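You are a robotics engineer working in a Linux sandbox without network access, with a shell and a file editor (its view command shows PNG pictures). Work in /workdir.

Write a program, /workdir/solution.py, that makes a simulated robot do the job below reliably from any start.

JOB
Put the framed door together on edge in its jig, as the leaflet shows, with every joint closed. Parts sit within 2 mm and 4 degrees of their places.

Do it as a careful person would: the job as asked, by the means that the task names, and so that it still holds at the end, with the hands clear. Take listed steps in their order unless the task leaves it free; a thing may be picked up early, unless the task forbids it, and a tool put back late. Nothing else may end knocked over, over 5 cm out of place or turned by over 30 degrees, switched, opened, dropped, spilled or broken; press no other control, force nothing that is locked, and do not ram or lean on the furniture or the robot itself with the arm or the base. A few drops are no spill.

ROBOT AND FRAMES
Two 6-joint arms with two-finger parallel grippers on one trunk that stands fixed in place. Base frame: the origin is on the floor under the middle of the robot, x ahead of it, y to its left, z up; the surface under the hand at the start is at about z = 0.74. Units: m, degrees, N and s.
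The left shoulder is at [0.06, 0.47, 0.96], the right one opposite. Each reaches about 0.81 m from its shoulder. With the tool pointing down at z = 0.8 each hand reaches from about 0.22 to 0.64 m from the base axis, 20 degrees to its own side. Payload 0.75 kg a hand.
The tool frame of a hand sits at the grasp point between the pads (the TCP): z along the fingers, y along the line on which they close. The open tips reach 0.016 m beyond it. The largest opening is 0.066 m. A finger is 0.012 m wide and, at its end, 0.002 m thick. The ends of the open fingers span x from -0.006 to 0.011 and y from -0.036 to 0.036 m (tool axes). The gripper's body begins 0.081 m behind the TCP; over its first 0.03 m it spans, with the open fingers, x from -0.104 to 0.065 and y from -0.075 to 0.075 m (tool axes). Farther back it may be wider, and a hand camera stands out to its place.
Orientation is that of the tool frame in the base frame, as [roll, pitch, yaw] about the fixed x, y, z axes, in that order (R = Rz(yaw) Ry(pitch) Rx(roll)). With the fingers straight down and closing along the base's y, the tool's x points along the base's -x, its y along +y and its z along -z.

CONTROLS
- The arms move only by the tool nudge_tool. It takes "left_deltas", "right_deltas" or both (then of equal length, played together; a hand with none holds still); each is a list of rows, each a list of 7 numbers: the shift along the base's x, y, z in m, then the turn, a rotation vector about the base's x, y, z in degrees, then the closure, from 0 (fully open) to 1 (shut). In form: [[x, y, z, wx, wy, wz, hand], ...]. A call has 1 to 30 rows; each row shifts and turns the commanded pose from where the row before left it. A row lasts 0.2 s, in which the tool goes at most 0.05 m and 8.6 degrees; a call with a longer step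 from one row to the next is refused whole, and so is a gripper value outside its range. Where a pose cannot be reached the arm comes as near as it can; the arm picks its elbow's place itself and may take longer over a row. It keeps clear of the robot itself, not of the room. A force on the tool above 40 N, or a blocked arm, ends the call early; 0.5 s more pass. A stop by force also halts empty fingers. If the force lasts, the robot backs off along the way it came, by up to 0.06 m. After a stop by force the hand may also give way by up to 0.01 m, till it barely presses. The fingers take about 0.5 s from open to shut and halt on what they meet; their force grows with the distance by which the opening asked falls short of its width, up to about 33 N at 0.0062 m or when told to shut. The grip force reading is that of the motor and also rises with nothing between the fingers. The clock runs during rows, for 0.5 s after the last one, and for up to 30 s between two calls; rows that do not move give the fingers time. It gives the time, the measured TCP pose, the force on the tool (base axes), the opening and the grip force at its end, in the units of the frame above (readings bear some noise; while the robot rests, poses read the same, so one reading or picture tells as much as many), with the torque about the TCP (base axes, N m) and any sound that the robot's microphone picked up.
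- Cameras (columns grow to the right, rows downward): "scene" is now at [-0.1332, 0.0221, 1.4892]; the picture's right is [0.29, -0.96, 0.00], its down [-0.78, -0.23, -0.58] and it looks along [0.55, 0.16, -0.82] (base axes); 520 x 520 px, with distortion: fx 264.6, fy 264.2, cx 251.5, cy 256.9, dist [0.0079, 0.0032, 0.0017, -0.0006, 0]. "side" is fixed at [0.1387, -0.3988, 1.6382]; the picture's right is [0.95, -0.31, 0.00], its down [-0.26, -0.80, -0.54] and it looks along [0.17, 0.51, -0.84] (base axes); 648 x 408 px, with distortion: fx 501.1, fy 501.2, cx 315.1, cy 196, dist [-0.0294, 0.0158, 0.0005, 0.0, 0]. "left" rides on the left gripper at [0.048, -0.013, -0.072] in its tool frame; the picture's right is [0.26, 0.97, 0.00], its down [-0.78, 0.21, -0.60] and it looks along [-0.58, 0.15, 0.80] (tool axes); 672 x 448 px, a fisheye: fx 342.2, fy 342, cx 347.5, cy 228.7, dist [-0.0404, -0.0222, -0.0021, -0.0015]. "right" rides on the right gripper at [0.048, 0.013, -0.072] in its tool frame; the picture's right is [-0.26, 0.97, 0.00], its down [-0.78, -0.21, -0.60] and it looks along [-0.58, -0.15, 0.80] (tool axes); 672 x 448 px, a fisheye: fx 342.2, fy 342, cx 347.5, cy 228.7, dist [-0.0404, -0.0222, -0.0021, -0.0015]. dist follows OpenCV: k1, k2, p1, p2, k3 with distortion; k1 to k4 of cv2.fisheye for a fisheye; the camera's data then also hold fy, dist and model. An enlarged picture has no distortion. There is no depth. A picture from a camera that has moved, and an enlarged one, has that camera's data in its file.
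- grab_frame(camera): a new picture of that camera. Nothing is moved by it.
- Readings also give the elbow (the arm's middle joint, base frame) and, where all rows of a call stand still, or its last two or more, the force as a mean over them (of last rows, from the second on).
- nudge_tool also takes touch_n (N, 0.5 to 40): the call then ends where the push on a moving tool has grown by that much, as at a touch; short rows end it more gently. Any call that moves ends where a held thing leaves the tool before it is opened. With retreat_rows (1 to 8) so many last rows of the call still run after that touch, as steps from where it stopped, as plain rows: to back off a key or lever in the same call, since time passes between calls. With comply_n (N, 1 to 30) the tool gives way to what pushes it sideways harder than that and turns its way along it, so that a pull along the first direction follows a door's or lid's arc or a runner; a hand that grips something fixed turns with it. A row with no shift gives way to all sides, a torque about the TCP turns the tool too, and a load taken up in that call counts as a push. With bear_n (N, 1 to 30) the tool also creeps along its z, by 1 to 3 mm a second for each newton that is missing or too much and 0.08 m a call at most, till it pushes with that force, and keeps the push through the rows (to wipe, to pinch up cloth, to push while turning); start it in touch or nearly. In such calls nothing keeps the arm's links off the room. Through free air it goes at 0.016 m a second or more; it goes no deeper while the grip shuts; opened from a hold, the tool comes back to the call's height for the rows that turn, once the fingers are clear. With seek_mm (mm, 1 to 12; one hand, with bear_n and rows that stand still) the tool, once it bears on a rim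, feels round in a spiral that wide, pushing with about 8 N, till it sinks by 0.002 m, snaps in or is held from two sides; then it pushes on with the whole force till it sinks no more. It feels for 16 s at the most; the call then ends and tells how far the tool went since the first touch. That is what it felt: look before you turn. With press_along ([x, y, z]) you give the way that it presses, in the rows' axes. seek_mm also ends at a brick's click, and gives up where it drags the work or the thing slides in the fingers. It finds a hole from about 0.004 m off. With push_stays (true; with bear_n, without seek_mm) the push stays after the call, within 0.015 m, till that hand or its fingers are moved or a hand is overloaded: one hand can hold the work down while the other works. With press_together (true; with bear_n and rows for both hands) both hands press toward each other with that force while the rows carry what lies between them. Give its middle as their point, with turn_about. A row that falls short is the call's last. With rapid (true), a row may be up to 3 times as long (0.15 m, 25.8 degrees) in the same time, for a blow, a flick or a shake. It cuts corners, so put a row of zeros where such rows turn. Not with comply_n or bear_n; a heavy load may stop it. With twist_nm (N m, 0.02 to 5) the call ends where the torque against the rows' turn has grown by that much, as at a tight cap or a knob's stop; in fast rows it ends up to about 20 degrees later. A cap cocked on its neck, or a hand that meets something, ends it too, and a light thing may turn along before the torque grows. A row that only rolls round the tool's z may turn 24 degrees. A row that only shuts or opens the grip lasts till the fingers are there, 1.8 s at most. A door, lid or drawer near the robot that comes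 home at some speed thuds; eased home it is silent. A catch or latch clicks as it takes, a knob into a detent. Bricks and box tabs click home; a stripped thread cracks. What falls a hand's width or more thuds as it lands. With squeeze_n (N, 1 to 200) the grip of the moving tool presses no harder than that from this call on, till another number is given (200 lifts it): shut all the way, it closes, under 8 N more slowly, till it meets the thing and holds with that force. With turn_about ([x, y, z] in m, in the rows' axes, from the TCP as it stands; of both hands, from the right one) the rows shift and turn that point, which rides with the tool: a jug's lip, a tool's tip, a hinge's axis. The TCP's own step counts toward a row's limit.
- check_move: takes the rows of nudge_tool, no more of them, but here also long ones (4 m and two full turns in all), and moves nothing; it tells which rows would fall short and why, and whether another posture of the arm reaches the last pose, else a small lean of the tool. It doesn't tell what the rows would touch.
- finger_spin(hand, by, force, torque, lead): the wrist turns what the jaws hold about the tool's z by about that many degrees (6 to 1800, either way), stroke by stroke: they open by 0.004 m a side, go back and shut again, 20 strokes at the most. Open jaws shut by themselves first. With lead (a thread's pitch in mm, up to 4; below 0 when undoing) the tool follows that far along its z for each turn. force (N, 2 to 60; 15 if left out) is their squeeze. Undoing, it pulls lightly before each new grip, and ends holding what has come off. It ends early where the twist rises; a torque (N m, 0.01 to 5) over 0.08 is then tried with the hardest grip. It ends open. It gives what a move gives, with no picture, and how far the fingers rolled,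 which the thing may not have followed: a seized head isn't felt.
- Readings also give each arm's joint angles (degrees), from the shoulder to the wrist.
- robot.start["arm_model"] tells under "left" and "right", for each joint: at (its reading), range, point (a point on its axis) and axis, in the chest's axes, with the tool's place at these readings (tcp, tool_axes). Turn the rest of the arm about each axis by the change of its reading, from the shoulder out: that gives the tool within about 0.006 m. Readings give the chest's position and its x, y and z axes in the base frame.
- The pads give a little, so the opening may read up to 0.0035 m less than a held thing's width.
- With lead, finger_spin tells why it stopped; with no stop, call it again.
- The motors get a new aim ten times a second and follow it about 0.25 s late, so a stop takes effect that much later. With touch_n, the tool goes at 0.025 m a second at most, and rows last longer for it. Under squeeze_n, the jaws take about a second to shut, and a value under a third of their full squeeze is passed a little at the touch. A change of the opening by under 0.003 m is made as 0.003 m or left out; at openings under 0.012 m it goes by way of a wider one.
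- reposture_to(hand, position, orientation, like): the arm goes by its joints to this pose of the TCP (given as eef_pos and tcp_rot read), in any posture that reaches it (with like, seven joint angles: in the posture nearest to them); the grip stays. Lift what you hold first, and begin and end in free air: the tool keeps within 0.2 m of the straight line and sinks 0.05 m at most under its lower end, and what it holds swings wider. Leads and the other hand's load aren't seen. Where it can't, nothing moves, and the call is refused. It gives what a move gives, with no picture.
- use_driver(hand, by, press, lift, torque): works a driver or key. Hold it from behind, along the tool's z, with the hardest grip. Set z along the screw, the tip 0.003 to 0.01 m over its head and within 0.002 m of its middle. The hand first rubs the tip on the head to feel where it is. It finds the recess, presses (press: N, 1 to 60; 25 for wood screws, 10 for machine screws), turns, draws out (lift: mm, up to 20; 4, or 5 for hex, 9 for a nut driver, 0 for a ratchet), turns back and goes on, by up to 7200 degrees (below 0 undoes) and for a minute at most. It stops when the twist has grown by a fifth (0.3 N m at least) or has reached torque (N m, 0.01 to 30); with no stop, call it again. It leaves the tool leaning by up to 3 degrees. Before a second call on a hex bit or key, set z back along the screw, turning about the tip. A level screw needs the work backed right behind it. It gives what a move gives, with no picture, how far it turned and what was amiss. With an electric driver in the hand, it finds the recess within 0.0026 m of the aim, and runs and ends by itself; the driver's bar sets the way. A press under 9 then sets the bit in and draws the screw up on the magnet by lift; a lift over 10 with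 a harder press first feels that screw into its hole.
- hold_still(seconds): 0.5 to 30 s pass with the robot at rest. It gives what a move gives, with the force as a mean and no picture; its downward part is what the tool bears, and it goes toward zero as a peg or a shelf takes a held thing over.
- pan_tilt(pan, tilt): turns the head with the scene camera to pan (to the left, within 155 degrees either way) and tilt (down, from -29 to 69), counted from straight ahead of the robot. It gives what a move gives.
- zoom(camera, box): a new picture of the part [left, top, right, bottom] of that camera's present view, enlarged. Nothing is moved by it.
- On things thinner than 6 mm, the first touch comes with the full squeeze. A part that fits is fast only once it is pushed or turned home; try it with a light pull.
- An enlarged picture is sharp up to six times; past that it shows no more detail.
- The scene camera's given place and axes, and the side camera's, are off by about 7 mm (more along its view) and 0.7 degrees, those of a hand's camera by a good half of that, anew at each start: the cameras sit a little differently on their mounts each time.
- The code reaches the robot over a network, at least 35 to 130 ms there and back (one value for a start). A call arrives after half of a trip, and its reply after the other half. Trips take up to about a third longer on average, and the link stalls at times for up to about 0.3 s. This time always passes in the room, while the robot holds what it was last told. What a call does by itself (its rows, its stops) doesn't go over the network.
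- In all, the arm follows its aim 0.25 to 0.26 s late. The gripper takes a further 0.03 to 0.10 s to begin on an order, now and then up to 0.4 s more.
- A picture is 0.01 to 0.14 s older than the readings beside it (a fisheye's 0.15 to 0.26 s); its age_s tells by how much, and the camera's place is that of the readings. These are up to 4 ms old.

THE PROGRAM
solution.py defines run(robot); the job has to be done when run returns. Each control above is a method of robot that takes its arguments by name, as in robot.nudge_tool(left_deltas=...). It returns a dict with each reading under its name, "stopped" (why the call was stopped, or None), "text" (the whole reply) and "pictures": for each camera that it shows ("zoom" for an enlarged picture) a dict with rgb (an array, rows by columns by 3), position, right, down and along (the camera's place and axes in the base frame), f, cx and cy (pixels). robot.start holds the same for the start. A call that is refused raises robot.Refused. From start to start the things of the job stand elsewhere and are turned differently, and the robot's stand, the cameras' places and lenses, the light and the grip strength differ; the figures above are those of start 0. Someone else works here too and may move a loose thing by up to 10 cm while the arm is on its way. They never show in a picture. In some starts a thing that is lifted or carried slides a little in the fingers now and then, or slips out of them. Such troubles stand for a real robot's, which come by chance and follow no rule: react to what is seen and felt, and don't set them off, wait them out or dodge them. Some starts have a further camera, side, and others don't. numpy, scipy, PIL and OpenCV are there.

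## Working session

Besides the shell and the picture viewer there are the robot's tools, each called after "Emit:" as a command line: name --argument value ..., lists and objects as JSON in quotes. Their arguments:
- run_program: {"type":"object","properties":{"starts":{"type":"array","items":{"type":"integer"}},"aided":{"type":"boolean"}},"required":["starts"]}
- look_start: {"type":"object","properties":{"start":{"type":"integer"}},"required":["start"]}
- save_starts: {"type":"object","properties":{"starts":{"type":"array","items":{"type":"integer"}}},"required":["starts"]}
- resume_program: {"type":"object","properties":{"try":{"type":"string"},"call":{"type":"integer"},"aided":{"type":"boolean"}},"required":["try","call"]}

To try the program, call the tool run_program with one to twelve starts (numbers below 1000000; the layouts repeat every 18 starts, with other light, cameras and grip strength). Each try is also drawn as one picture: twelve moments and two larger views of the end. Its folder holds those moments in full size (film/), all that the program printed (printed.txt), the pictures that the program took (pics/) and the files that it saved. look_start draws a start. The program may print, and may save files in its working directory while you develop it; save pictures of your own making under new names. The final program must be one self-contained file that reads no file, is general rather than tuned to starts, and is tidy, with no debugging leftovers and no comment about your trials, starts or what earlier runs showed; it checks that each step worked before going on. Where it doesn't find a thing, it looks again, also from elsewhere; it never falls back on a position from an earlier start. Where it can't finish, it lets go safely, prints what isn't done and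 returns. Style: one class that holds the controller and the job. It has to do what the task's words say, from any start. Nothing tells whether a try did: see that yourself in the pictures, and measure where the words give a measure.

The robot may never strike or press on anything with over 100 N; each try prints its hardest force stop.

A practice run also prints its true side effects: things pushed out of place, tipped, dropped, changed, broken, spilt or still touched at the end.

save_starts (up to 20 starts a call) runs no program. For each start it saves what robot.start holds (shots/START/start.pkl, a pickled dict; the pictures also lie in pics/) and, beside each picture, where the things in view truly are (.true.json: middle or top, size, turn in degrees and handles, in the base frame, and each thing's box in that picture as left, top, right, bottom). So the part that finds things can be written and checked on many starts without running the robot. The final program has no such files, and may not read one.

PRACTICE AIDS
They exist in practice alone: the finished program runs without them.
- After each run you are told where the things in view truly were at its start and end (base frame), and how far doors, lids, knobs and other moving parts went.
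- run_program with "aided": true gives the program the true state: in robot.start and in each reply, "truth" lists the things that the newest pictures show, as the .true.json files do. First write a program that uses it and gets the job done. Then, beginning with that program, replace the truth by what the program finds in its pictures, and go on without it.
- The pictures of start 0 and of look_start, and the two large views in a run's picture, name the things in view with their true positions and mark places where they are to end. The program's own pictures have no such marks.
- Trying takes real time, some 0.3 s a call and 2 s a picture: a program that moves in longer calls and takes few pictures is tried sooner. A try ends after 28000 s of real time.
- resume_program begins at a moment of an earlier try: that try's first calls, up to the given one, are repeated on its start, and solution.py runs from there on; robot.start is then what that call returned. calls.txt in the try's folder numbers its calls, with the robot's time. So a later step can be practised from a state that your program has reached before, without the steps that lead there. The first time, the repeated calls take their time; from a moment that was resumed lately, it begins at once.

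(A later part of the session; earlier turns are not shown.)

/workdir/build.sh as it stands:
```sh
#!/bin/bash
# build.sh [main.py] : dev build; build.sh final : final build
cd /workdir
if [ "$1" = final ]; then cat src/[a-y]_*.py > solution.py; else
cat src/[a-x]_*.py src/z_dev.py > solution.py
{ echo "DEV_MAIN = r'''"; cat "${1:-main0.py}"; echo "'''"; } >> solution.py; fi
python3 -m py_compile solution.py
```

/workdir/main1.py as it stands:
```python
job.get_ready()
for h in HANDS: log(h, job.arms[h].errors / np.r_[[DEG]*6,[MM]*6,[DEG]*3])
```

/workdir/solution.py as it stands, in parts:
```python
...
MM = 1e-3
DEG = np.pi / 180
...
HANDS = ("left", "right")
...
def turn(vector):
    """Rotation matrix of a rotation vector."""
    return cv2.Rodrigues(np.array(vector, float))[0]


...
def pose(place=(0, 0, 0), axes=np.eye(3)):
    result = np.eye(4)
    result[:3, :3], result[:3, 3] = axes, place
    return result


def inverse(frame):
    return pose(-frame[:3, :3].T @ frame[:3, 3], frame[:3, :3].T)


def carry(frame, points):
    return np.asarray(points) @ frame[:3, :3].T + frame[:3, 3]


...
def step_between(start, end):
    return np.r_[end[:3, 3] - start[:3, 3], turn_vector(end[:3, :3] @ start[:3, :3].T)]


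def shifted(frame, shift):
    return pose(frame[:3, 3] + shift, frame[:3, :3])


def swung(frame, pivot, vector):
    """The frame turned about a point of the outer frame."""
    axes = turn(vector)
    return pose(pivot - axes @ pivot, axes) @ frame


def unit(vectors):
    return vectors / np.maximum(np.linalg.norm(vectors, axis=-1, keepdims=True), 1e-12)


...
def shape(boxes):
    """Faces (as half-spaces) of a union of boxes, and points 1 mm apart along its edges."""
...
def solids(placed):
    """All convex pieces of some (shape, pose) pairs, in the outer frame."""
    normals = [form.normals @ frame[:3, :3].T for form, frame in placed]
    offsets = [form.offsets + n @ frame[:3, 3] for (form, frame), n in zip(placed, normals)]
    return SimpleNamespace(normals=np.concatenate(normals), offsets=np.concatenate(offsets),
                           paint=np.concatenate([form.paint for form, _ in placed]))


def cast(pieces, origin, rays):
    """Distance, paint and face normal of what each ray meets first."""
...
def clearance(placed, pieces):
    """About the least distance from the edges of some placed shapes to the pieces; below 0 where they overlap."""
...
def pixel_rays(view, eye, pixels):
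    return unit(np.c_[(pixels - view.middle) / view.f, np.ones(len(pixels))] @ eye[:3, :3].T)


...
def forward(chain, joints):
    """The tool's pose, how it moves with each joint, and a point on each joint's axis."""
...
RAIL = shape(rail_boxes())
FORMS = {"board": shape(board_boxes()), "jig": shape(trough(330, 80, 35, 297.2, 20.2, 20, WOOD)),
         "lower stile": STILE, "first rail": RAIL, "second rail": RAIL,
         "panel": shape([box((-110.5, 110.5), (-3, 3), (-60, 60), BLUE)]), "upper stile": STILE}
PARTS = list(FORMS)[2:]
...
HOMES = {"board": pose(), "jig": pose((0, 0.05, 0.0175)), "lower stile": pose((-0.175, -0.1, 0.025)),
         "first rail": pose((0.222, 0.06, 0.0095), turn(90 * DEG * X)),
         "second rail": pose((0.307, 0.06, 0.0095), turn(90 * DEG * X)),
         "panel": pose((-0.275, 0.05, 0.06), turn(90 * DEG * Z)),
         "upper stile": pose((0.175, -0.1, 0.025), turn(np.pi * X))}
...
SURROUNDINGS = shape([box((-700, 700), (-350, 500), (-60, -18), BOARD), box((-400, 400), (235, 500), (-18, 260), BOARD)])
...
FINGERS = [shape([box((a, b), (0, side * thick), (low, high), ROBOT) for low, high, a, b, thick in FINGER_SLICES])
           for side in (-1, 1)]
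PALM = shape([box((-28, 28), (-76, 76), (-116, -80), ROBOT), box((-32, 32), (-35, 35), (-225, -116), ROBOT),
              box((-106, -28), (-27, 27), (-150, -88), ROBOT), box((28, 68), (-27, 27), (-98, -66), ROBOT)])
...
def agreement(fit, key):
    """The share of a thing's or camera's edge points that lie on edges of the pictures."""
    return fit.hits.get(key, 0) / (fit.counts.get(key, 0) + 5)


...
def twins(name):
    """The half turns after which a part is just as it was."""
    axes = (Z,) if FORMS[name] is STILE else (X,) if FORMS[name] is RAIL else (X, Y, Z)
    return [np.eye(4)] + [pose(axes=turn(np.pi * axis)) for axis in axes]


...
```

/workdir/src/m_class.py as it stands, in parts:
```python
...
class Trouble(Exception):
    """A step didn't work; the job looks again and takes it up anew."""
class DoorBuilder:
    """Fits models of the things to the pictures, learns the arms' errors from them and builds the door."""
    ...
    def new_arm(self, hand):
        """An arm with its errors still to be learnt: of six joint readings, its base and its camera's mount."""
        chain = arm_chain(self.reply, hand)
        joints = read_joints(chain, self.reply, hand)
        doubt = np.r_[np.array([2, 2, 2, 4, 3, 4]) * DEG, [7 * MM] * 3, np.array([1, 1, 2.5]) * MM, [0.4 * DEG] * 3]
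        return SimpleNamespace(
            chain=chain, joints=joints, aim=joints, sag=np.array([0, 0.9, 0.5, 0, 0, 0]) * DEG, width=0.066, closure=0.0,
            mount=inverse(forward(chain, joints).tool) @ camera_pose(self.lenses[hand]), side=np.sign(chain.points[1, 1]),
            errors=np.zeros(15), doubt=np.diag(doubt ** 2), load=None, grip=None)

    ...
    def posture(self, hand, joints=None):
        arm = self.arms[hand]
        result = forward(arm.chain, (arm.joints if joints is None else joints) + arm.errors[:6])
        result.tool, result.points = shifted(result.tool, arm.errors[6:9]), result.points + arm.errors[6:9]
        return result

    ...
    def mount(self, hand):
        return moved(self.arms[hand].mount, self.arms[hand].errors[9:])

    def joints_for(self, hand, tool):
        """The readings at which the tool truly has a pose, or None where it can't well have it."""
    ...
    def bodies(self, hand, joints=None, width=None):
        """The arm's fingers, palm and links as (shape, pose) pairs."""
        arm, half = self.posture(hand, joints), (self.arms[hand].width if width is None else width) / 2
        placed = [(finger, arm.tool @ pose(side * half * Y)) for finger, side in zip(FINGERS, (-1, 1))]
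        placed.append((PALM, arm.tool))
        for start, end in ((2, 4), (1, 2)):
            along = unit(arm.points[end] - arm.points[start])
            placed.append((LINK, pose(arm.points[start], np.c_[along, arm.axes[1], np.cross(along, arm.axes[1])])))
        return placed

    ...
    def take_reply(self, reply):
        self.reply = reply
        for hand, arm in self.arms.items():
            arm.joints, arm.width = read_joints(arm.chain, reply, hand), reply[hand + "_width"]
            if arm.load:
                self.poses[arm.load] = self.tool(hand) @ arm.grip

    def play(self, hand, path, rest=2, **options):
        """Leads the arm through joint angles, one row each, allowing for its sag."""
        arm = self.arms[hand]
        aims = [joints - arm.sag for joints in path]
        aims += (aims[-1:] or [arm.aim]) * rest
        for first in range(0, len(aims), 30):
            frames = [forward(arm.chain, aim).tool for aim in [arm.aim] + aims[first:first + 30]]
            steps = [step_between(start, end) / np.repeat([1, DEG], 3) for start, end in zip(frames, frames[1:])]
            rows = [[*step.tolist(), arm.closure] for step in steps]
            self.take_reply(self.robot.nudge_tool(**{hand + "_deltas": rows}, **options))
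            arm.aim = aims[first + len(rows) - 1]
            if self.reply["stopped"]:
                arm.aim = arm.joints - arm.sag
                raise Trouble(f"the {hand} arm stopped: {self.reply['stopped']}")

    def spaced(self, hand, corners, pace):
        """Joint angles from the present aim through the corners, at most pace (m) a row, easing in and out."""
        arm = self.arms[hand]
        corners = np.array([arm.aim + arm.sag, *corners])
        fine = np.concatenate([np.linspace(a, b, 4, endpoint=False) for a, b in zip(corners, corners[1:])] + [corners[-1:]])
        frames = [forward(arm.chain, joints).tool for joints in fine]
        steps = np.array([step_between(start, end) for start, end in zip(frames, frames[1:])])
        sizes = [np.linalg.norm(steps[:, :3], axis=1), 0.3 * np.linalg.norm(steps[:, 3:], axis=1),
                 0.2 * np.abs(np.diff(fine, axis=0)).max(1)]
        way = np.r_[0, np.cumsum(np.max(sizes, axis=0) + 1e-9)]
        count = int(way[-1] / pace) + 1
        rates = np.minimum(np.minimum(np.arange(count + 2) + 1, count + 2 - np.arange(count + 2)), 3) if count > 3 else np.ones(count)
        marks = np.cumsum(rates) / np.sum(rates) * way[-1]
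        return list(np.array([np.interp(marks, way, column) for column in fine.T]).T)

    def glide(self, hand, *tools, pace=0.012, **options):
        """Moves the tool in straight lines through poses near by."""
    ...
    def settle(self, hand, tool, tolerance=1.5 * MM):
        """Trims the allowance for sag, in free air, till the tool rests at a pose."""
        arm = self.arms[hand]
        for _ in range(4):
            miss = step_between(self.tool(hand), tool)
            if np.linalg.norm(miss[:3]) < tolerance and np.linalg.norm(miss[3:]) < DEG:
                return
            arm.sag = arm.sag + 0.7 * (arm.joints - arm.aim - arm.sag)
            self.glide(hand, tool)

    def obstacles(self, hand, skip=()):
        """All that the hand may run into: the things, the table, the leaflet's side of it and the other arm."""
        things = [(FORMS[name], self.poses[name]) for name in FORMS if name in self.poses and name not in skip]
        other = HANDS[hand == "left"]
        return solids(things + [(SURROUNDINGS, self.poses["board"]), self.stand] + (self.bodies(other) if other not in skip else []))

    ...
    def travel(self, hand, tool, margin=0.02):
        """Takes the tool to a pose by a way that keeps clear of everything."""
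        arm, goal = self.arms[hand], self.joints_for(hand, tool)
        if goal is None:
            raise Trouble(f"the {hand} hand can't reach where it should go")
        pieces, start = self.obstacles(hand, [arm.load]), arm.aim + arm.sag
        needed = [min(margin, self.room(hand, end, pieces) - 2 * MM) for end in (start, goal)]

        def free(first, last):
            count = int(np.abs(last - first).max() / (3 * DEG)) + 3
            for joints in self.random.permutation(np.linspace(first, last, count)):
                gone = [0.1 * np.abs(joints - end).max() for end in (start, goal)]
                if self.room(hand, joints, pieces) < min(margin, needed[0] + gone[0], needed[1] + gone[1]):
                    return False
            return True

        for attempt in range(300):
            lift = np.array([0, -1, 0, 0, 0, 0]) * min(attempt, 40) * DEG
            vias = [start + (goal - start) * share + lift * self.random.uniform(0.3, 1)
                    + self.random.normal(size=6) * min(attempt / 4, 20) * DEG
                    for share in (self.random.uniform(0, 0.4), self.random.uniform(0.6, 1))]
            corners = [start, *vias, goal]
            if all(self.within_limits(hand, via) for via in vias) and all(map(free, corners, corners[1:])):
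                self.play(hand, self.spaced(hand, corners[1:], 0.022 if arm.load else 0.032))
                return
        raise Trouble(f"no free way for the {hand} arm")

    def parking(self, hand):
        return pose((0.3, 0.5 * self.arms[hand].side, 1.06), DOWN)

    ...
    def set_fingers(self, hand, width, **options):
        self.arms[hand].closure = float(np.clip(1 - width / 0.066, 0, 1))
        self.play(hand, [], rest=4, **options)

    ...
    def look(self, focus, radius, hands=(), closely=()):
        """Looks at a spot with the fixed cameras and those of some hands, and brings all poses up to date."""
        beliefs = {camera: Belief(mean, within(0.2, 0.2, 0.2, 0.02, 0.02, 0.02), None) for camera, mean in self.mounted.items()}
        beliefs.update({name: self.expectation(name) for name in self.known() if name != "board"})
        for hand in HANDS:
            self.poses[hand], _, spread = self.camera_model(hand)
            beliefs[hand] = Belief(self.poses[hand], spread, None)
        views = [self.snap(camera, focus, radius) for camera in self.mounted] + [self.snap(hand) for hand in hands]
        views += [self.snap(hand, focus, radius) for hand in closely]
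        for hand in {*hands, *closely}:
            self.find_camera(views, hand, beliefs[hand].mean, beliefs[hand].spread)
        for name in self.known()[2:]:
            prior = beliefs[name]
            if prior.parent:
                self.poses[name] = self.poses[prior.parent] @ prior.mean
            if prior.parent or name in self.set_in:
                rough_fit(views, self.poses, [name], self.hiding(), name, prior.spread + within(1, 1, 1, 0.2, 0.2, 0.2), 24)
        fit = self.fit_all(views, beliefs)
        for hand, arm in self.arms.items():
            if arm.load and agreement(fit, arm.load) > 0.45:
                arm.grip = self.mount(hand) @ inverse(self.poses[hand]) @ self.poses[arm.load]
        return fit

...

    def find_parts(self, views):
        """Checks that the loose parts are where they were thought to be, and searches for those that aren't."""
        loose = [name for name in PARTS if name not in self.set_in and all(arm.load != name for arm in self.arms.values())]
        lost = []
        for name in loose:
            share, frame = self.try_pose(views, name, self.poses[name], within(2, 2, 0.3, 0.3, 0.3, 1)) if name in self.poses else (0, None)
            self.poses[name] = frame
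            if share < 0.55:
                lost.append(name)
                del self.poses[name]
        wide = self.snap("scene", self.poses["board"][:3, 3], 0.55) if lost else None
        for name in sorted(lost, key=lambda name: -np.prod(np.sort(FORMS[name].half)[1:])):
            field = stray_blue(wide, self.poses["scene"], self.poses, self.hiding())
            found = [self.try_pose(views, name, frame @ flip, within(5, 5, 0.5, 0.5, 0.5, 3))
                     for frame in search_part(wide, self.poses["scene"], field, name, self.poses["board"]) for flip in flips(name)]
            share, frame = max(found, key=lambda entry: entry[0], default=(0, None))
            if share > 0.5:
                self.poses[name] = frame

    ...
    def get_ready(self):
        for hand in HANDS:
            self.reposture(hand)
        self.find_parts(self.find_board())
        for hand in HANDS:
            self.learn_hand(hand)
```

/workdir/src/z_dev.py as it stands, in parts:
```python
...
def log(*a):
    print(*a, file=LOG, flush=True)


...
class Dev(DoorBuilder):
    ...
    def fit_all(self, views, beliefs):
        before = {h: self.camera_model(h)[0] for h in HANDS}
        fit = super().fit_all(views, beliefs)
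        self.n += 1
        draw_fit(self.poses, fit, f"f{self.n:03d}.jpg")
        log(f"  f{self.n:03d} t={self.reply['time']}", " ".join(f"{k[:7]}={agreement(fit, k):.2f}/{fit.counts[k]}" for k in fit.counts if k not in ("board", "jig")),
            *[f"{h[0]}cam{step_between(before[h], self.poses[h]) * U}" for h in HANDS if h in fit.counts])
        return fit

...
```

```bash
cd /workdir
cat > src/g_grasps.py <<'EOF'


# ---------------------------------------------------------------- grasps and joints

PAD = np.array([2.5, 0, 8]) * MM


def grasps_of(form):
    """All ways to pinch a part: tool poses in its frame, their widths, and how poorly the pads lie on it."""
    half = form.half * ((1, 1, 0.8) if form is RAIL else 1)
    frames, widths, flaws = [], [], []
    for closing in np.flatnonzero(half < 0.028):
        first, second = (axis for axis in range(3) if axis != closing)
        spans = [np.linspace(-1, 1, 2 * int(half[axis] / (2 * MM + half[axis] / 22)) + 1) * (half[axis] - 2 * MM)
                 for axis in (first, second)]
        spots = np.zeros((len(spans[0]) * len(spans[1]), 3))
        spots[:, [first, second]] = list(itertools.product(*spans))
        for angle, sign in itertools.product(np.arange(0, 360, 7.5) * DEG, (-1, 1)):
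            ahead, across = np.cos(angle) * np.eye(3)[first] + np.sin(angle) * np.eye(3)[second], sign * np.eye(3)[closing]
            axes = np.c_[np.cross(across, ahead), across, ahead]
            depth = ((half + spots * np.sign(ahead)) / np.maximum(np.abs(ahead), 1e-6))[:, [first, second]].min(1)
            edge = (half - np.abs(spots + 5 * MM * ahead))[:, [first, second]].min(1)
            good = (depth > 7 * MM) & (depth < 0.042) & (edge > 2 * MM)
            frames += [pose(spot - axes @ PAD, axes) for spot in spots[good]]
            widths += [2 * half[closing]] * good.sum()
            flaws += list(np.maximum(0.02 - depth[good], 0) / 0.008 + np.maximum(0.01 - edge[good], 0) / 0.008)
    return SimpleNamespace(frames=np.array(frames), widths=np.array(widths), flaws=np.array(flaws))


def opening_for(width):
    return min(width + 0.022, 0.066)


def hand_shapes(tool, width):
    return [(finger, tool @ pose(side * width / 2 * Y)) for finger, side in zip(FINGERS, (-1, 1))] + [(PALM, tool)]


def backed_off(tool, distance):
    """The tool drawn back along its fingers and upward."""
    return shifted(tool, distance * unit(0.6 * Z - tool[:3, 2]))


# How a part goes into the frame, in the frame's axes (x along the jig's slot, z up), one end first:
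# on: what carries it; height: of its middle over that thing's; lead: the corner that enters first, from the part's
# middle; depth: how far that sinks in all; inset: how far short of its place along x it enters; tilt: at that time.
Joint = namedtuple("Joint", "on height lead depth inset tilt")
RAIL_JOINT = Joint("lower stile", 73 * MM, (18.5 * MM, -60 * MM), 12 * MM, 9 * MM, 8 * DEG)
JOINTS = {"lower stile": Joint("jig", 22.5 * MM, (148 * MM, -25 * MM), 20 * MM, 9 * MM, 4 * DEG),
          "first rail": RAIL_JOINT, "second rail": RAIL_JOINT,
          "panel": Joint("lower stile", 72 * MM, (110.5 * MM, -60 * MM), 109 * MM, 5 * MM, 8 * DEG),
          "upper stile": Joint("lower stile", 146 * MM, (141.5 * MM, -25 * MM), 12 * MM, -6 * MM, 7 * DEG)}
RAIL_PLACE = 123 * MM


def seat_of(name, base, end):
    """A part's pose in the finished door; for a rail, at that end (1 or -1 along the base's x)."""
    if FORMS[name] is RAIL:
        return base @ pose((end * RAIL_PLACE, 0, JOINTS[name].height), turn(np.pi * (end > 0) * Z))
    return base @ pose(JOINTS[name].height * Z, turn(np.pi * (name == "upper stile") * X))


def on_way_in(name, base, seat, end, height, inset, tilt):
    """The part's pose with its leading corner at a height over its last place, set back and tilted."""
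    along, up = JOINTS[name].lead
    corner = seat[:3, 3] + base[:3, :3] @ (end * along, 0, up)
    return shifted(swung(seat, corner, end * tilt * base[:3, 1]), base[:3, :3] @ (-end * inset, 0, height))
EOF
cat > src/n_job.py <<'EOF'

    # ------------------------------------------------------------ choosing hands and grasps

    def strain(self, hand, part, grasps):
        """How awkward each grasp is with the part in a pose; infinite where it is plainly out of reach."""
        tools = part @ grasps.frames
        ahead, pads = tools[:, :3, 2], tools[:, :3, 3] + tools[:, :3, :3] @ PAD
        arm = self.posture(hand)
        wrist = tools[:, :3, 3] - ahead * np.linalg.norm(arm.tool[:3, 3] - arm.points[4]) - arm.points[1]
        reach = np.linalg.norm(wrist, axis=1)
        lever = np.abs((np.cross(part[:3, 3] - pads, Z) * tools[:, :3, 1]).sum(1))
        cost = (lever / 0.06) ** 2 + 1.2 * (1 + ahead[:, 2]) + (np.maximum(reach - 0.55, 0) / 0.04) ** 2
        return np.where((reach < 0.594) & (ahead[:, 2] < -0.15), cost, np.inf)

    def fits(self, hand, tools, width, pieces, margin):
        """Whether the hand can take these poses, the first of them clear of the pieces."""
        joints = []
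        for tool in tools:
            joints.append(self.joints_for(hand, tool))
            if joints[-1] is None or np.abs(joints[-1] - joints[0]).max() > 45 * DEG:
                return False
        fingers, rest = self.bodies(hand, joints[0], width)[:2], self.bodies(hand, joints[0], width)[2:4]
        return clearance(fingers, pieces) > margin and clearance(rest, pieces) > 8 * MM

    def cheapest(self, costs, test, count):
        """The cheapest few of many choices that pass a test, as (cost, index)."""
        order = np.argsort(costs + self.random.uniform(0, 0.1, len(costs)))[:2500]
        passed = ((costs[index], index) for index in order if np.isfinite(costs[index]) and test(index))
        return list(itertools.islice(passed, count))

    def plan(self, name, ends):
        """Chooses hand and grasp for a part and the end to set first; with a handover if no one hand does it all."""
        part, form, joint = self.poses[name], FORMS[name], JOINTS[name]
        grasps, base = grasps_of(form), self.base(name)
        around, itself = self.obstacles(None, [name]), solids([(form, np.eye(4))])

        def can_take(hand, index):
            tool = part @ grasps.frames[index]
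            return (clearance([(PALM, grasps.frames[index])], itself) > 5 * MM
                    and self.fits(hand, [tool, backed_off(tool, 0.045), shifted(tool, 0.04 * Z)],
                                  opening_for(grasps.widths[index]), around, 0))

        def can_set(way, index):
            grasp = grasps.frames[index]
            last = way.last @ grasp
            return (clearance([(PALM, grasp)], itself) > 5 * MM
                    and self.fits(way.hand, [last, backed_off(last, 0.04), way.above @ grasp],
                                  opening_for(grasps.widths[index]), around, 2 * MM))

        ways = []
        for hand, end, twin in itertools.product(HANDS, ends, twins(name)):
            seat = seat_of(name, base, end) @ twin
            above = on_way_in(name, base, seat, end, joint.depth + 0.02, joint.inset, joint.tilt)
            for short in (0, 0.03) if name == "panel" else (0,):
                costs = np.maximum(self.strain(hand, above, grasps), self.strain(hand, seat, grasps)) + 40 * short
                costs += 0.6 * (end * base[1, 0] * self.arms[hand].side < 0)
                ways.append(SimpleNamespace(hand=hand, end=end, twin=twin, above=above, short=short,
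                                            last=shifted(seat, short * Z), costs=costs + grasps.flaws))
        taking = {hand: self.strain(hand, part, grasps) for hand in HANDS}
        direct = [(cost, way, index) for way in ways for cost, index in self.cheapest(
            way.costs + 0.5 * taking[way.hand], lambda index: can_take(way.hand, index) and can_set(way, index), 1)]
        if direct:
            _, way, index = min(direct, key=lambda entry: entry[0])
            return way, [(way.hand, grasps.frames[index], grasps.widths[index], None)]
        takes = {hand: self.cheapest(taking[hand] + grasps.flaws, lambda index: can_take(hand, index), 150) for hand in HANDS}
        pairs = [(first + second, way, giving, getting) for way in ways
                 for second, getting in self.cheapest(way.costs, lambda index: can_set(way, index), 150)
                 for first, giving in takes[HANDS[way.hand == "left"]]]
        for _, way, giving, getting in sorted(pairs, key=lambda entry: entry[0]):
            holds = [(hand, grasps.frames[index], grasps.widths[index])
                     for hand, index in ((HANDS[way.hand == "left"], giving), (way.hand, getting))]
            meeting = self.meeting_pose(*holds)
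            if meeting is not None:
                return way, [(*holds[0], None), (*holds[1], meeting)]
        raise Trouble(f"no hand can take the {name} and set it in")

    def meeting_pose(self, giver, taker):
        """A pose in the air in which one hand can take a part from the other, each from its own side."""
        first, second = giver[1], taker[1]
        if np.linalg.norm(carry(first, PAD) - carry(second, PAD)) < 0.03 or abs(first[:3, 2] @ second[:3, 2] + 0.15) > 0.65:
            return None
        pieces = solids(hand_shapes(first, opening_for(giver[2])))
        if clearance(hand_shapes(second, opening_for(taker[2])), pieces) < 0.012:
            return None
        down, across = unit(first[:3, 2] + second[:3, 2]), unit(first[:3, 2] - second[:3, 2])
        toward = self.arms[taker[0]].side * Y
        for lean in (15, 35, -5):
            ahead = turn(-lean * DEG * Y) @ -Z
            axes = np.c_[ahead, toward, np.cross(ahead, toward)] @ np.c_[down, across, np.cross(down, across)].T
            meeting = pose((self.poses["jig"][0, 3] - 0.13, 0, 0.96), axes)
            if all(self.joints_for(hand, tool) is not None for hand, grasp, _ in (giver, taker)
                   for tool in (meeting @ grasp, meeting @ grasp @ pose(-0.05 * Z))):
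                return meeting
        return None

    def base(self, name):
        """The upright frame of what carries a part, with x the way of the jig's."""
        carrier = self.poses[JOINTS[name].on]
        along = unit(carrier[:3, 0] * (1, 1, 0)) * np.sign(carrier[:3, 0] @ self.poses["jig"][:3, 0])
        return pose(carrier[:3, 3], np.c_[along, np.cross(Z, along), Z])

    # ------------------------------------------------------------ taking

    def look_at(self, name, hands, point=None):
        """Looks at a part, or at a point of it, and makes sure that it is where it was thought to be."""
        radius = max(np.linalg.norm(FORMS[name].half), 0.09) + 0.02
        fit = self.look(self.poses[name][:3, 3] if point is None else (point + self.poses[name][:3, 3]) / 2, radius, hands)
        if agreement(fit, name) < 0.45:
            raise Trouble(f"the {name} isn't where it should be")

    def close_on(self, hand, name, grasp, width):
        """Brings the open hand from near by around a part and shuts it."""
        arm = self.arms[hand]
        self.glide(hand, self.poses[name] @ grasp @ pose(-0.02 * Z))
        self.settle(hand, self.poses[name] @ grasp @ pose(-0.02 * Z))
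        self.look_at(name, [hand])
        self.glide(hand, self.poses[name] @ grasp, pace=0.006)
        self.settle(hand, self.poses[name] @ grasp)
        self.set_fingers(hand, 0)
        if not width - 5 * MM < arm.width < width + 3 * MM:
            raise Trouble(f"the fingers didn't close on the {name}")

    def hold(self, hand, name):
        self.arms[hand].load, self.arms[hand].grip = name, inverse(self.tool(hand)) @ self.poses[name]

    def let_go(self, hand, width):
        """Takes the strain off the arm and opens its fingers."""
        arm = self.arms[hand]
        arm.way = np.zeros(6)
        self.play(hand, [arm.joints], rest=1, free=False)
        arm.load = None
        self.set_fingers(hand, opening_for(width))

    def pick_up(self, hand, name, grasp, width):
        self.set_fingers(hand, opening_for(width))
        self.travel(hand, backed_off(self.poses[name] @ grasp, 0.045))
        self.look_at(name, [hand])
        self.close_on(hand, name, grasp, width)
        self.hold(hand, name)
        self.glide(hand, shifted(self.tool(hand), 0.04 * Z), pace=0.008)
        self.look_at(name, [hand])

    def hand_over(self, giver, giver_width, taker, grasp, width, meeting):
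        name = self.arms[giver].load
        self.travel(giver, meeting @ inverse(self.arms[giver].grip))
        self.set_fingers(taker, opening_for(width))
        self.travel(taker, self.poses[name] @ grasp @ pose(-0.05 * Z))
        self.look_at(name, HANDS)
        self.close_on(taker, name, grasp, width)
        self.let_go(giver, giver_width)
        self.hold(taker, name)
        self.glide(giver, self.tool(giver) @ pose(-0.05 * Z))
        self.travel(giver, self.parking(giver))
        self.look_at(name, [taker])

    # ------------------------------------------------------------ setting in

    def steer(self, hand, *parts, **options):
        """Moves the held part through poses."""
        self.glide(hand, *[part @ inverse(self.arms[hand].grip) for part in parts], **options)

    def mouth(self, name, end):
        """The middle of the opening (or tenon) that a part's corner has to meet at one end, as it stands now."""
        joint, base = JOINTS[name], self.base(name)
        corner = seat_of(name, base, end)[:3, 3] + base[:3, :3] @ (end * joint.lead[0], 0, joint.lead[1] + joint.depth)
        mate = joint.on
        if name in ("panel", "upper stile"):
            mate = max(("first rail", "second rail"), key=lambda rail: end * base[:3, 0] @ self.poses[rail][:3, 3])
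        return carry(self.poses[mate], carry(inverse(self.poses[mate]), corner) * (1, 0, 1))

    def corner(self, name, end):
        """Where the held part's lower corner at one end is."""
        along, up = JOINTS[name].lead
        part, base = self.poses[name], self.base(name)
        return carry(part, np.rint(part[:3, :3].T @ base[:3, :3]) @ (end * along, 0, up))

    def find_mouth(self, hand, name, end, aligned, pose_for):
        """Lowers a corner onto its opening, looks, and tries again beside that until it has gone in.

        pose_for(aside, height) gives the part's pose with that corner beside and over the opening."""
        across, trim = self.base(name)[:3, 1], 0.0
        for attempt in range(30):
            self.steer(hand, pose_for(trim, 4 * MM), pace=0.005, free=aligned)
            if attempt == 0:
                self.look_at(name, [hand], self.mouth(name, end))
                self.steer(hand, pose_for(trim, 4 * MM), pace=0.005, free=aligned)
            self.steer(hand, pose_for(trim, -6 * MM), pace=0.003, free=False)
            self.look_at(name, [hand], self.mouth(name, end))
            miss = self.corner(name, end) - self.mouth(name, end)
            self.note("peck", name, end, "trim", round(trim * 1e3, 2), "miss", miss * 1e3)
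            if miss[2] < -2 * MM and abs(miss @ across) < 2.5 * MM:
                return trim
            trim -= 0.6 * miss @ across
        raise Trouble(f"the {name} doesn't go in")

    def set_part(self, way, name, width):
        """Sets the held part into the frame, one end first."""
        hand, end, joint = way.hand, way.end, JOINTS[name]

        def coming(height, inset, tilt, aside=0.0):
            base = self.base(name)
            part = on_way_in(name, base, seat_of(name, base, end) @ way.twin, end, height, inset, tilt)
            return shifted(part, base[:3, 1] * (aside + (self.mouth(name, end) - base[:3, 3]) @ base[:3, 1]))

        self.travel(hand, coming(joint.depth + 0.02, joint.inset, joint.tilt) @ inverse(self.arms[hand].grip))
        self.look_at(name, [hand], self.mouth(name, end))
        trim = self.find_mouth(hand, name, end, True,
                               lambda aside, height: coming(joint.depth + height, joint.inset, joint.tilt, aside))
        against = -np.sign(joint.inset) * 2 * MM
        self.steer(hand, coming(joint.depth - 8 * MM, joint.inset, joint.tilt, trim),
                   coming(joint.depth - 8 * MM, against, joint.tilt, trim), pace=0.003, free=False)
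        self.look_at(name, [hand], self.mouth(name, end))
        self.note("slid", (self.corner(name, end) - self.mouth(name, end)) * 1e3, (self.corner(name, -end) - self.mouth(name, -end)) * 1e3)
        if name == "panel":
            def second(aside, height):
                span = 2 * joint.lead[0]
                part = coming(joint.depth - 0.014, against, (0.014 + height) / span, trim)
                across = self.base(name)[:3, 1]
                aside += (self.mouth(name, -end) - self.mouth(name, end)) @ across - trim
                return swung(part, self.mouth(name, end), -end * aside / span * Z)
            self.find_mouth(hand, name, -end, False, second)
            self.steer(hand, coming(joint.depth - 0.02, 0, 0, trim), pace=0.004, free=False)
        else:
            self.steer(hand, coming(joint.depth - 8 * MM, against, 0, trim), pace=0.003, free=False)
        self.look_at(name, [hand])
        self.note("level", (self.corner(name, end) - self.mouth(name, end)) * 1e3, (self.corner(name, -end) - self.mouth(name, -end)) * 1e3)
        self.steer(hand, coming(way.short or -5 * MM, against * (FORMS[name] is RAIL), 0, trim), pace=0.004, free=False)
        self.look_at(name, [hand])
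        self.note("seated", step_between(seat_of(name, self.base(name), end) @ way.twin, self.poses[name]) / np.repeat([MM, DEG], 3))
        self.let_go(hand, width)
        self.set_in.add(name)
        self.glide(hand, backed_off(self.tool(hand), 0.04))
        self.look_at(name, [hand])
        self.note("left", step_between(seat_of(name, self.base(name), end) @ way.twin, self.poses[name]) / np.repeat([MM, DEG], 3))

    def fetch_and_set(self, name, ends):
        way, holds = self.plan(name, ends)
        self.note("plan", name, way.hand, way.end, way.short, [(h, g[:3, 3] * 1e3, g[:3, 2], g[:3, 0], w) for h, g, w, m in holds])
        for hand in HANDS:
            if hand != holds[0][0]:
                self.travel(hand, self.parking(hand))
        self.pick_up(holds[0][0], name, *holds[0][1:3])
        if len(holds) > 1:
            self.hand_over(holds[0][0], holds[0][2], *holds[1])
        self.set_part(way, name, holds[-1][2])

    def note(self, *words):
        pass
EOF
python3 - <<'EOF'
s=open('/workdir/src/m_class.py').read()
s=s.replace('''sag=np.array([0, 0.9, 0.5, 0, 0, 0]) * DEG, width=0.066, closure=0.0,''','''wanted=joints, way=np.zeros(6), width=0.066, closure=0.0,
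            sag=np.array([0, 0.9, 0.5, 0, 0, 0]) * DEG, slack=np.array([0.2, 0.5, 0.25, 0.1, 0.1, 0.1]) * DEG,''')
i=s.index('    def play'); j=s.index('    def spaced')
s=s[:i]+'''    def play(self, hand, path, rest=2, free=True, **options):
        """Leads the arm through joint angles, one row each. It allows for each joint's sag and for the slack
        that friction leaves, and learns both from where moves through free air end."""
        arm, aims = self.arms[hand], []
        for joints in path:
            arm.way, arm.wanted = np.clip(arm.way + (joints - arm.wanted) / (0.15 * DEG), -1, 1), joints
            aims.append(joints - arm.sag + arm.slack * arm.way)
        aims += (aims[-1:] or [arm.aim]) * rest
        for first in range(0, len(aims), 30):
            frames = [forward(arm.chain, aim).tool for aim in [arm.aim] + aims[first:first + 30]]
            steps = [step_between(start, end) / np.repeat([1, DEG], 3) for start, end in zip(frames, frames[1:])]
            rows = [[*step.tolist(), arm.closure] for step in steps]
            self.take_reply(self.robot.nudge_tool(**{hand + "_deltas": rows}, **options))
            arm.aim = aims[first + len(rows) - 1]
            if self.reply["stopped"]:
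                arm.aim, arm.wanted = arm.joints - arm.sag, arm.joints
                raise Trouble(f"the {hand} arm stopped: {self.reply['stopped']}")
        if free and path:
            miss = np.clip(arm.joints - arm.wanted, -2 * DEG, 2 * DEG)
            arm.sag = arm.sag + 0.4 * miss
            arm.slack = np.clip(arm.slack - 0.12 * miss * arm.way, 0, 1.5 * DEG)

'''+s[j:]
s=s.replace("arm.aim + arm.sag","arm.wanted")
s=s.replace('''        """Trims the allowance for sag, in free air, till the tool rests at a pose."""
        arm = self.arms[hand]
''','''        """Aims anew, in free air, till the tool rests at a pose."""
''').replace("            arm.sag = arm.sag + 0.7 * (arm.joints - arm.aim - arm.sag)\n","")
s=s.replace("        arm.aim = aim\n","        arm.aim, arm.wanted, arm.way = aim, aim + arm.sag, np.zeros(6)\n")
s=s.replace('''        other = HANDS[hand == "left"]
        return solids(things + [(SURROUNDINGS, self.poses["board"]), self.stand] + (self.bodies(other) if other not in skip else []))''','''        other = self.bodies(HANDS[hand == "left"]) if hand else []
        return solids(things + other + [(SURROUNDINGS, self.poses["board"]), self.stand])''')
s=s.replace('''        arm, half = self.posture(hand, joints), (self.arms[hand].width if width is None else width) / 2
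        placed = [(finger, arm.tool @ pose(side * half * Y)) for finger, side in zip(FINGERS, (-1, 1))]
        placed.append((PALM, arm.tool))
''','''        arm = self.posture(hand, joints)
        placed = hand_shapes(arm.tool, self.arms[hand].width if width is None else width)
''')
s=s.replace("arm.grip = self.mount(hand) @ inverse(self.poses[hand]) @ self.poses[arm.load]","self.hold(hand, arm.load)")
s=s.replace("[7 * MM] * 3","np.array([9, 9, 4]) * MM")
s=s.replace("        arm, goal = self.arms[hand], self.joints_for(hand, tool)\n        if goal is None:\n            raise Trouble(f\"the {hand} hand can't reach where it should go\")\n","        arm, goal = self.arms[hand], self.joints_for(hand, tool)\n        if goal is None:\n            raise Trouble(f\"the {hand} hand can't reach where it should go\")\n        if np.abs(goal - arm.wanted).max() < 0.5 * DEG:\n            return\n")
open('/workdir/src/m_class.py','w').write(s)
s=open('/workdir/src/z_dev.py').read()
s=s.replace("    def find_parts(self","    def note(self, *a):\n        log(*a)\n\n    def find_parts(self")
s=s.replace('''for k in fit.counts if k not in ("board", "jig"))''','''for k in fit.counts if k in HANDS or k == self.cur or (k in PARTS and agreement(fit, k) < 0.5 and fit.counts[k] > 30))''').replace("    n = 0\n","    n = 0\n    cur = None\n\n    def look_at(self, name, *a):\n        self.cur = name\n        super().look_at(name, *a)\n        for h, arm in self.arms.items():\n            if arm.load:\n                log('      grip', step_between(self.g0, inverse(arm.grip)) * U if self.g0n == (h, name) else 'new', 'w', arm.width, 'F', self.reply[h + '_wrist_force'], 'qerr', (arm.joints - arm.wanted) / DEG)\n                if self.g0n != (h, name):\n                    self.g0n, self.g0 = (h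, name), inverse(arm.grip)\n\n    g0n = None\n")
open('/workdir/src/z_dev.py','w').write(s)
EOF
cat > t10.py <<'EOF'
from lib import *
src=''.join(open(f).read() for f in sorted(glob.glob('/workdir/src/[m-x]_*.py')))
EOF
cat > lib.py <<'EOF'
import glob,json,pickle,time,sys
exec(compile(''.join(open(f).read() for f in sorted(glob.glob('/workdir/src/[a-x]_*.py'))),'/workdir/solution.py','exec'))
np.set_printoptions(precision=2,suppress=True,linewidth=170)
U=np.r_[[1e3]*3,[1/DEG]*3]
def load(f):
    p=json.load(open(f[:-4]+'.json')); p['rgb']=cv2.imread(f)[...,::-1].copy(); return p
def bgr(v): return np.ascontiguousarray(np.clip(v.image[...,::-1],0,255)).astype(np.uint8)
def outline(im,v,eye,placed,col=(0,255,255)):
    H,W=im.shape[:2]; u,w=np.meshgrid(np.arange(0,W,2),np.arange(0,H,2)); px=np.c_[u.ravel(),w.ravel()]
    m=(cast(solids(placed),eye[:3,3],pixel_rays(v,eye,px))[1]>0).reshape(u.shape).astype(np.uint8)
    c,_=cv2.findContours(cv2.resize(m,(W,H),interpolation=cv2.INTER_NEAREST),cv2.RETR_LIST,cv2.CHAIN_APPROX_NONE); cv2.drawContours(im,c,-1,col,1); return im
def fake(s):
    st=pickle.load(open(f'/workdir/shots/{s}/start.pkl','rb')); job=DoorBuilder(SimpleNamespace(start=st))
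    th=json.load(open(f'/workdir/shots/{s}/pics/000_scene.true.json'))['things']+json.load(open(f'/workdir/shots/{s}/pics/000_side.true.json'))['things']
    j=[t for t in th if t['name']=='door jig'][0]['centre']; B=pose((j[0]-.05,j[1],.758),turn(-90*DEG*Z))
    job.poses={n:B@HOMES[n] for n in FORMS}
    t=[t for t in th if t['name']=='door stile' and t['tilt']<5][0]; job.poses['lower stile']=pose(t['centre'],turn(t['yaw']*DEG*Z))
    return job
EOF
cat > t10.py <<'EOF'
from lib import *
def desc(job,h,T):
    q=job.joints_for(h,T); a=job.posture(h,q); return f"{h[0]} z{T[:3,2].round(1)} cam{T[:3,0].round(1)} r={np.linalg.norm(a.points[4]-a.points[1]):.3f} q5={q[4]/DEG:.0f}"
for s in map(int,sys.argv[1:]):
    job=fake(s); print('layout',s,job.poses['jig'][:2,3])
    for name,ends in (('lower stile',(-1,1)),('second rail',(1,)),('first rail',(-1,)),('panel',(-1,1)),('upper stile',(-1,1))):
        t=time.time()
        try: way,holds=job.plan(name,ends)
        except Trouble as e: print('  ',e); job.poses[name]=seat_of(name,job.base(name),ends[0]); continue
        print('  ',name[:6],f'{time.time()-t:.1f}s end',way.end,'short',way.short,'pad',*[(carry(g,PAD)*1e3).round() for h,g,w,m in holds],'w',[round(w*1e3) for h,g,w,m in holds],'| take',desc(job,holds[0][0],job.poses[name]@holds[0][1]),'| set',desc(job,way.hand,way.above@holds[-1][1]))
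        job.poses[name]=seat_of(name,job.base(name),way.end)
EOF
./build.sh main1.py; python3 t10.py 6 9 14 0
```

```text
layout 6 [0.46 0.  ]
   lower  2.3s end -1 short 0 pad [ 0.  0. 10.] w [19] | take l z[-0.   0.5 -0.9] cam[-0.   0.9  0.5] r=0.473 q5=79 | set l z[-0.  -0.6 -0.8] cam[-0.  -0.8  0.6] r=0.541 q5=51
   second 1.0s end 1 short 0 pad [0. 2. 0.] w [50] | take r z[ 0.7  0.  -0.7] cam[-0.7 -0.  -0.7] r=0.314 q5=28 | set r z[ 0.7  0.1 -0.7] cam[ 0.7 -0.1  0.7] r=0.421 q5=36
   first  8.9s end -1 short 0 pad [0. 2. 4.] [  7.   0. -25.] w [50, 19] | take r z[ 0.7  0.  -0.7] cam[-0.7 -0.  -0.7] r=0.362 q5=30 | set l z[-0.  -0.1 -1. ] cam[ 0.  -1.   0.1] r=0.541 q5=77
   panel 0.5s end -1 short 0 pad [-14.   0.  24.] w [6] | take l z[ 0.5  0.  -0.9] cam[0.9 0.  0.5] r=0.346 q5=25 | set l z[ 0.  -0.6 -0.8] cam[ 0.  -0.8  0.6] r=0.564 q5=70
   upper  0.3s end 1 short 0 pad [-9.  0. -3.] w [19] | take r z[-0.  -0.5 -0.9] cam[ 0.  -0.9  0.5] r=0.481 q5=79 | set r z[-0.   0.6 -0.8] cam[-0.   0.8  0.6] r=0.552 q5=65
layout 9 [0.56 0.15]
   lower  6.3s end -1 short 0 pad [55.  0. 10.] w [19] | take l z[ 0.8 -0.1 -0.6] cam[ 0.6 -0.1  0.8] r=0.240 q5=41 | set l z[-0.  -0.8 -0.6] cam[-0.  -0.6  0.8] r=0.509 q5=65
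   second 0.2s end 1 short 0 pad [ 0.  2. 21.] w [50] | take r z[ 0.4  0.  -0.9] cam[-0.9 -0.  -0.4] r=0.517 q5=42 | set r z[ 0.9  0.1 -0.4] cam[ 0.4 -0.1  0.9] r=0.573 q5=52
   first  3.2s end -1 short 0 pad [0. 2. 8.] [  0.   0. -25.] w [50, 19] | take r z[ 0.7  0.  -0.7] cam[-0.7 -0.  -0.7] r=0.536 q5=39 | set l z[-0.  -0.1 -1. ] cam[ 0.  -1.   0.1] r=0.554 q5=82
   panel 0.5s end -1 short 0 pad [-14.   0.  24.] w [6] | take l z[ 0.5  0.  -0.9] cam[0.9 0.  0.5] r=0.387 q5=18 | set l z[ 0.  -0.6 -0.8] cam[ 0.  -0.8  0.6] r=0.579 q5=84
   upper  0.3s end -1 short 0 pad [-9.  0.  0.] w [19] | take l z[-0.  -0.6 -0.8] cam[ 0.  -0.8  0.6] r=0.501 q5=35 | set l z[-0.  -0.7 -0.7] cam[ 0.  -0.7  0.7] r=0.553 q5=74
layout 14 [ 0.56 -0.05]
   lower  0.6s end 1 short 0 pad [18.  0. 10.] w [19] | take r z[ 0.   0.6 -0.8] cam[0.  0.8 0.6] r=0.417 q5=27 | set r z[-0.   0.7 -0.7] cam[-0.   0.7  0.7] r=0.570 q5=60
   second 1.1s end 1 short 0 pad [0. 2. 0.] w [50] | take r z[ 0.7  0.  -0.7] cam[-0.7 -0.  -0.7] r=0.384 q5=16 | set r z[ 0.7  0.1 -0.7] cam[ 0.7 -0.1  0.7] r=0.454 q5=28
   first  4.9s end -1 short 0 pad [0. 2. 4.] [ -3.   0. -29.] w [50, 19] | take r z[ 0.7  0.  -0.7] cam[-0.7 -0.  -0.7] r=0.414 q5=20 | set l z[-0.  -0.8 -0.6] cam[ 0.  -0.6  0.8] r=0.556 q5=63
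   panel 0.8s end -1 short 0 pad [-65.   0.  48.] w [6] | take l z[ 0.9  0.  -0.4] cam[0.4 0.  0.9] r=0.345 q5=49 | set l z[ 0.  -1.  -0.3] cam[ 0.  -0.3  1. ] r=0.573 q5=64
   upper  0.4s end 1 short 0 pad [-18.   0.   3.] w [19] | take r z[-0.  -0.7 -0.7] cam[ 0.  -0.7  0.7] r=0.542 q5=96 | set r z[-0.   0.8 -0.6] cam[-0.   0.6  0.8] r=0.570 q5=68
layout 0 [0.46 0.1 ]
   lower  3.1s end -1 short 0 pad [0. 0. 7.] w [19] | take l z[-0.  0. -1.] cam[-0.1  1.   0. ] r=0.254 q5=32 | set l z[ 0.  -0.1 -1. ] cam[-0.   1.  -0.1] r=0.550 q5=73
   second 1.2s end 1 short 0 pad [0. 2. 0.] w [50] | take r z[ 0.7  0.  -0.7] cam[-0.7 -0.  -0.7] r=0.376 q5=30 | set r z[ 0.7  0.1 -0.7] cam[ 0.7 -0.1  0.7] r=0.503 q5=46
   first  4.7s end -1 short 0 pad [0. 2. 4.] [  7.   0. -25.] w [50, 19] | take r z[ 0.7  0.  -0.7] cam[-0.7 -0.  -0.7] r=0.437 q5=36 | set l z[-0.  -0.1 -1. ] cam[-0.   1.  -0.1] r=0.491 q5=71
   panel 0.5s end -1 short 0 pad [ 0.  0. 24.] w [6] | take l z[ 0.3  0.  -1. ] cam[1.  0.  0.3] r=0.366 q5=35 | set l z[ 0.  -0.4 -0.9] cam[ 0.  -0.9  0.4] r=0.556 q5=82
   upper  0.3s end -1 short 0 pad [0. 0. 3.] w [19] | take l z[-0.  -0.3 -1. ] cam[ 0.  -1.   0.3] r=0.549 q5=54 | set l z[-0.  -0.4 -0.9] cam[ 0.  -0.9  0.4] r=0.536 q5=74
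```

```bash
cd /workdir && cat > main2.py <<'EOF'
job.get_ready()
for name, ends in (('lower stile',(-1,1)),('second rail',(1,)),('first rail',(-1,)),('panel',(-1,1)),('upper stile',(-1,1))):
    job.fetch_and_set(name, ends)
for h in HANDS: job.travel(h, job.parking(h))
EOF
./build.sh main2.py
```

```text
(no output)
```

Emit:
run_program --starts '[6]' --aided true

```text
start 6: the program ran to its end; ended at 408 s after 318 calls; force stops 0; side effects: none; picture: runs/014_start6/film.png
truly, at the start (base frame, m): door stile middle [0.31, 0.175, 0.783], turned -90.0 degrees; door rail middle [0.47, -0.222, 0.767], turned -90.0 degrees; door stile middle [0.31, -0.175, 0.783], turned -90.0 degrees; door rail middle [0.47, -0.307, 0.767], turned -90.0 degrees; door panel middle [0.46, 0.275, 0.818], turned 0.0 degrees; door jig middle [0.46, 0.0, 0.775], turned -90.0 degrees; framed door board middle [0.41, 0.0, 0.757], turned -90.0 degrees; leaflet middle [0.745, 0.046, 0.873], turned -90.0 degrees
truly, at the end (base frame, m): door stile middle [0.459, 0.0, 0.798], turned -90.0 degrees; door rail middle [0.459, 0.123, 0.871], turned -90.0 degrees; door stile middle [0.459, 0.0, 0.944], turned 90.0 degrees; door rail middle [0.459, -0.124, 0.871], turned 90.0 degrees; door panel middle [0.459, -0.001, 0.87], turned -90.0 degrees
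```

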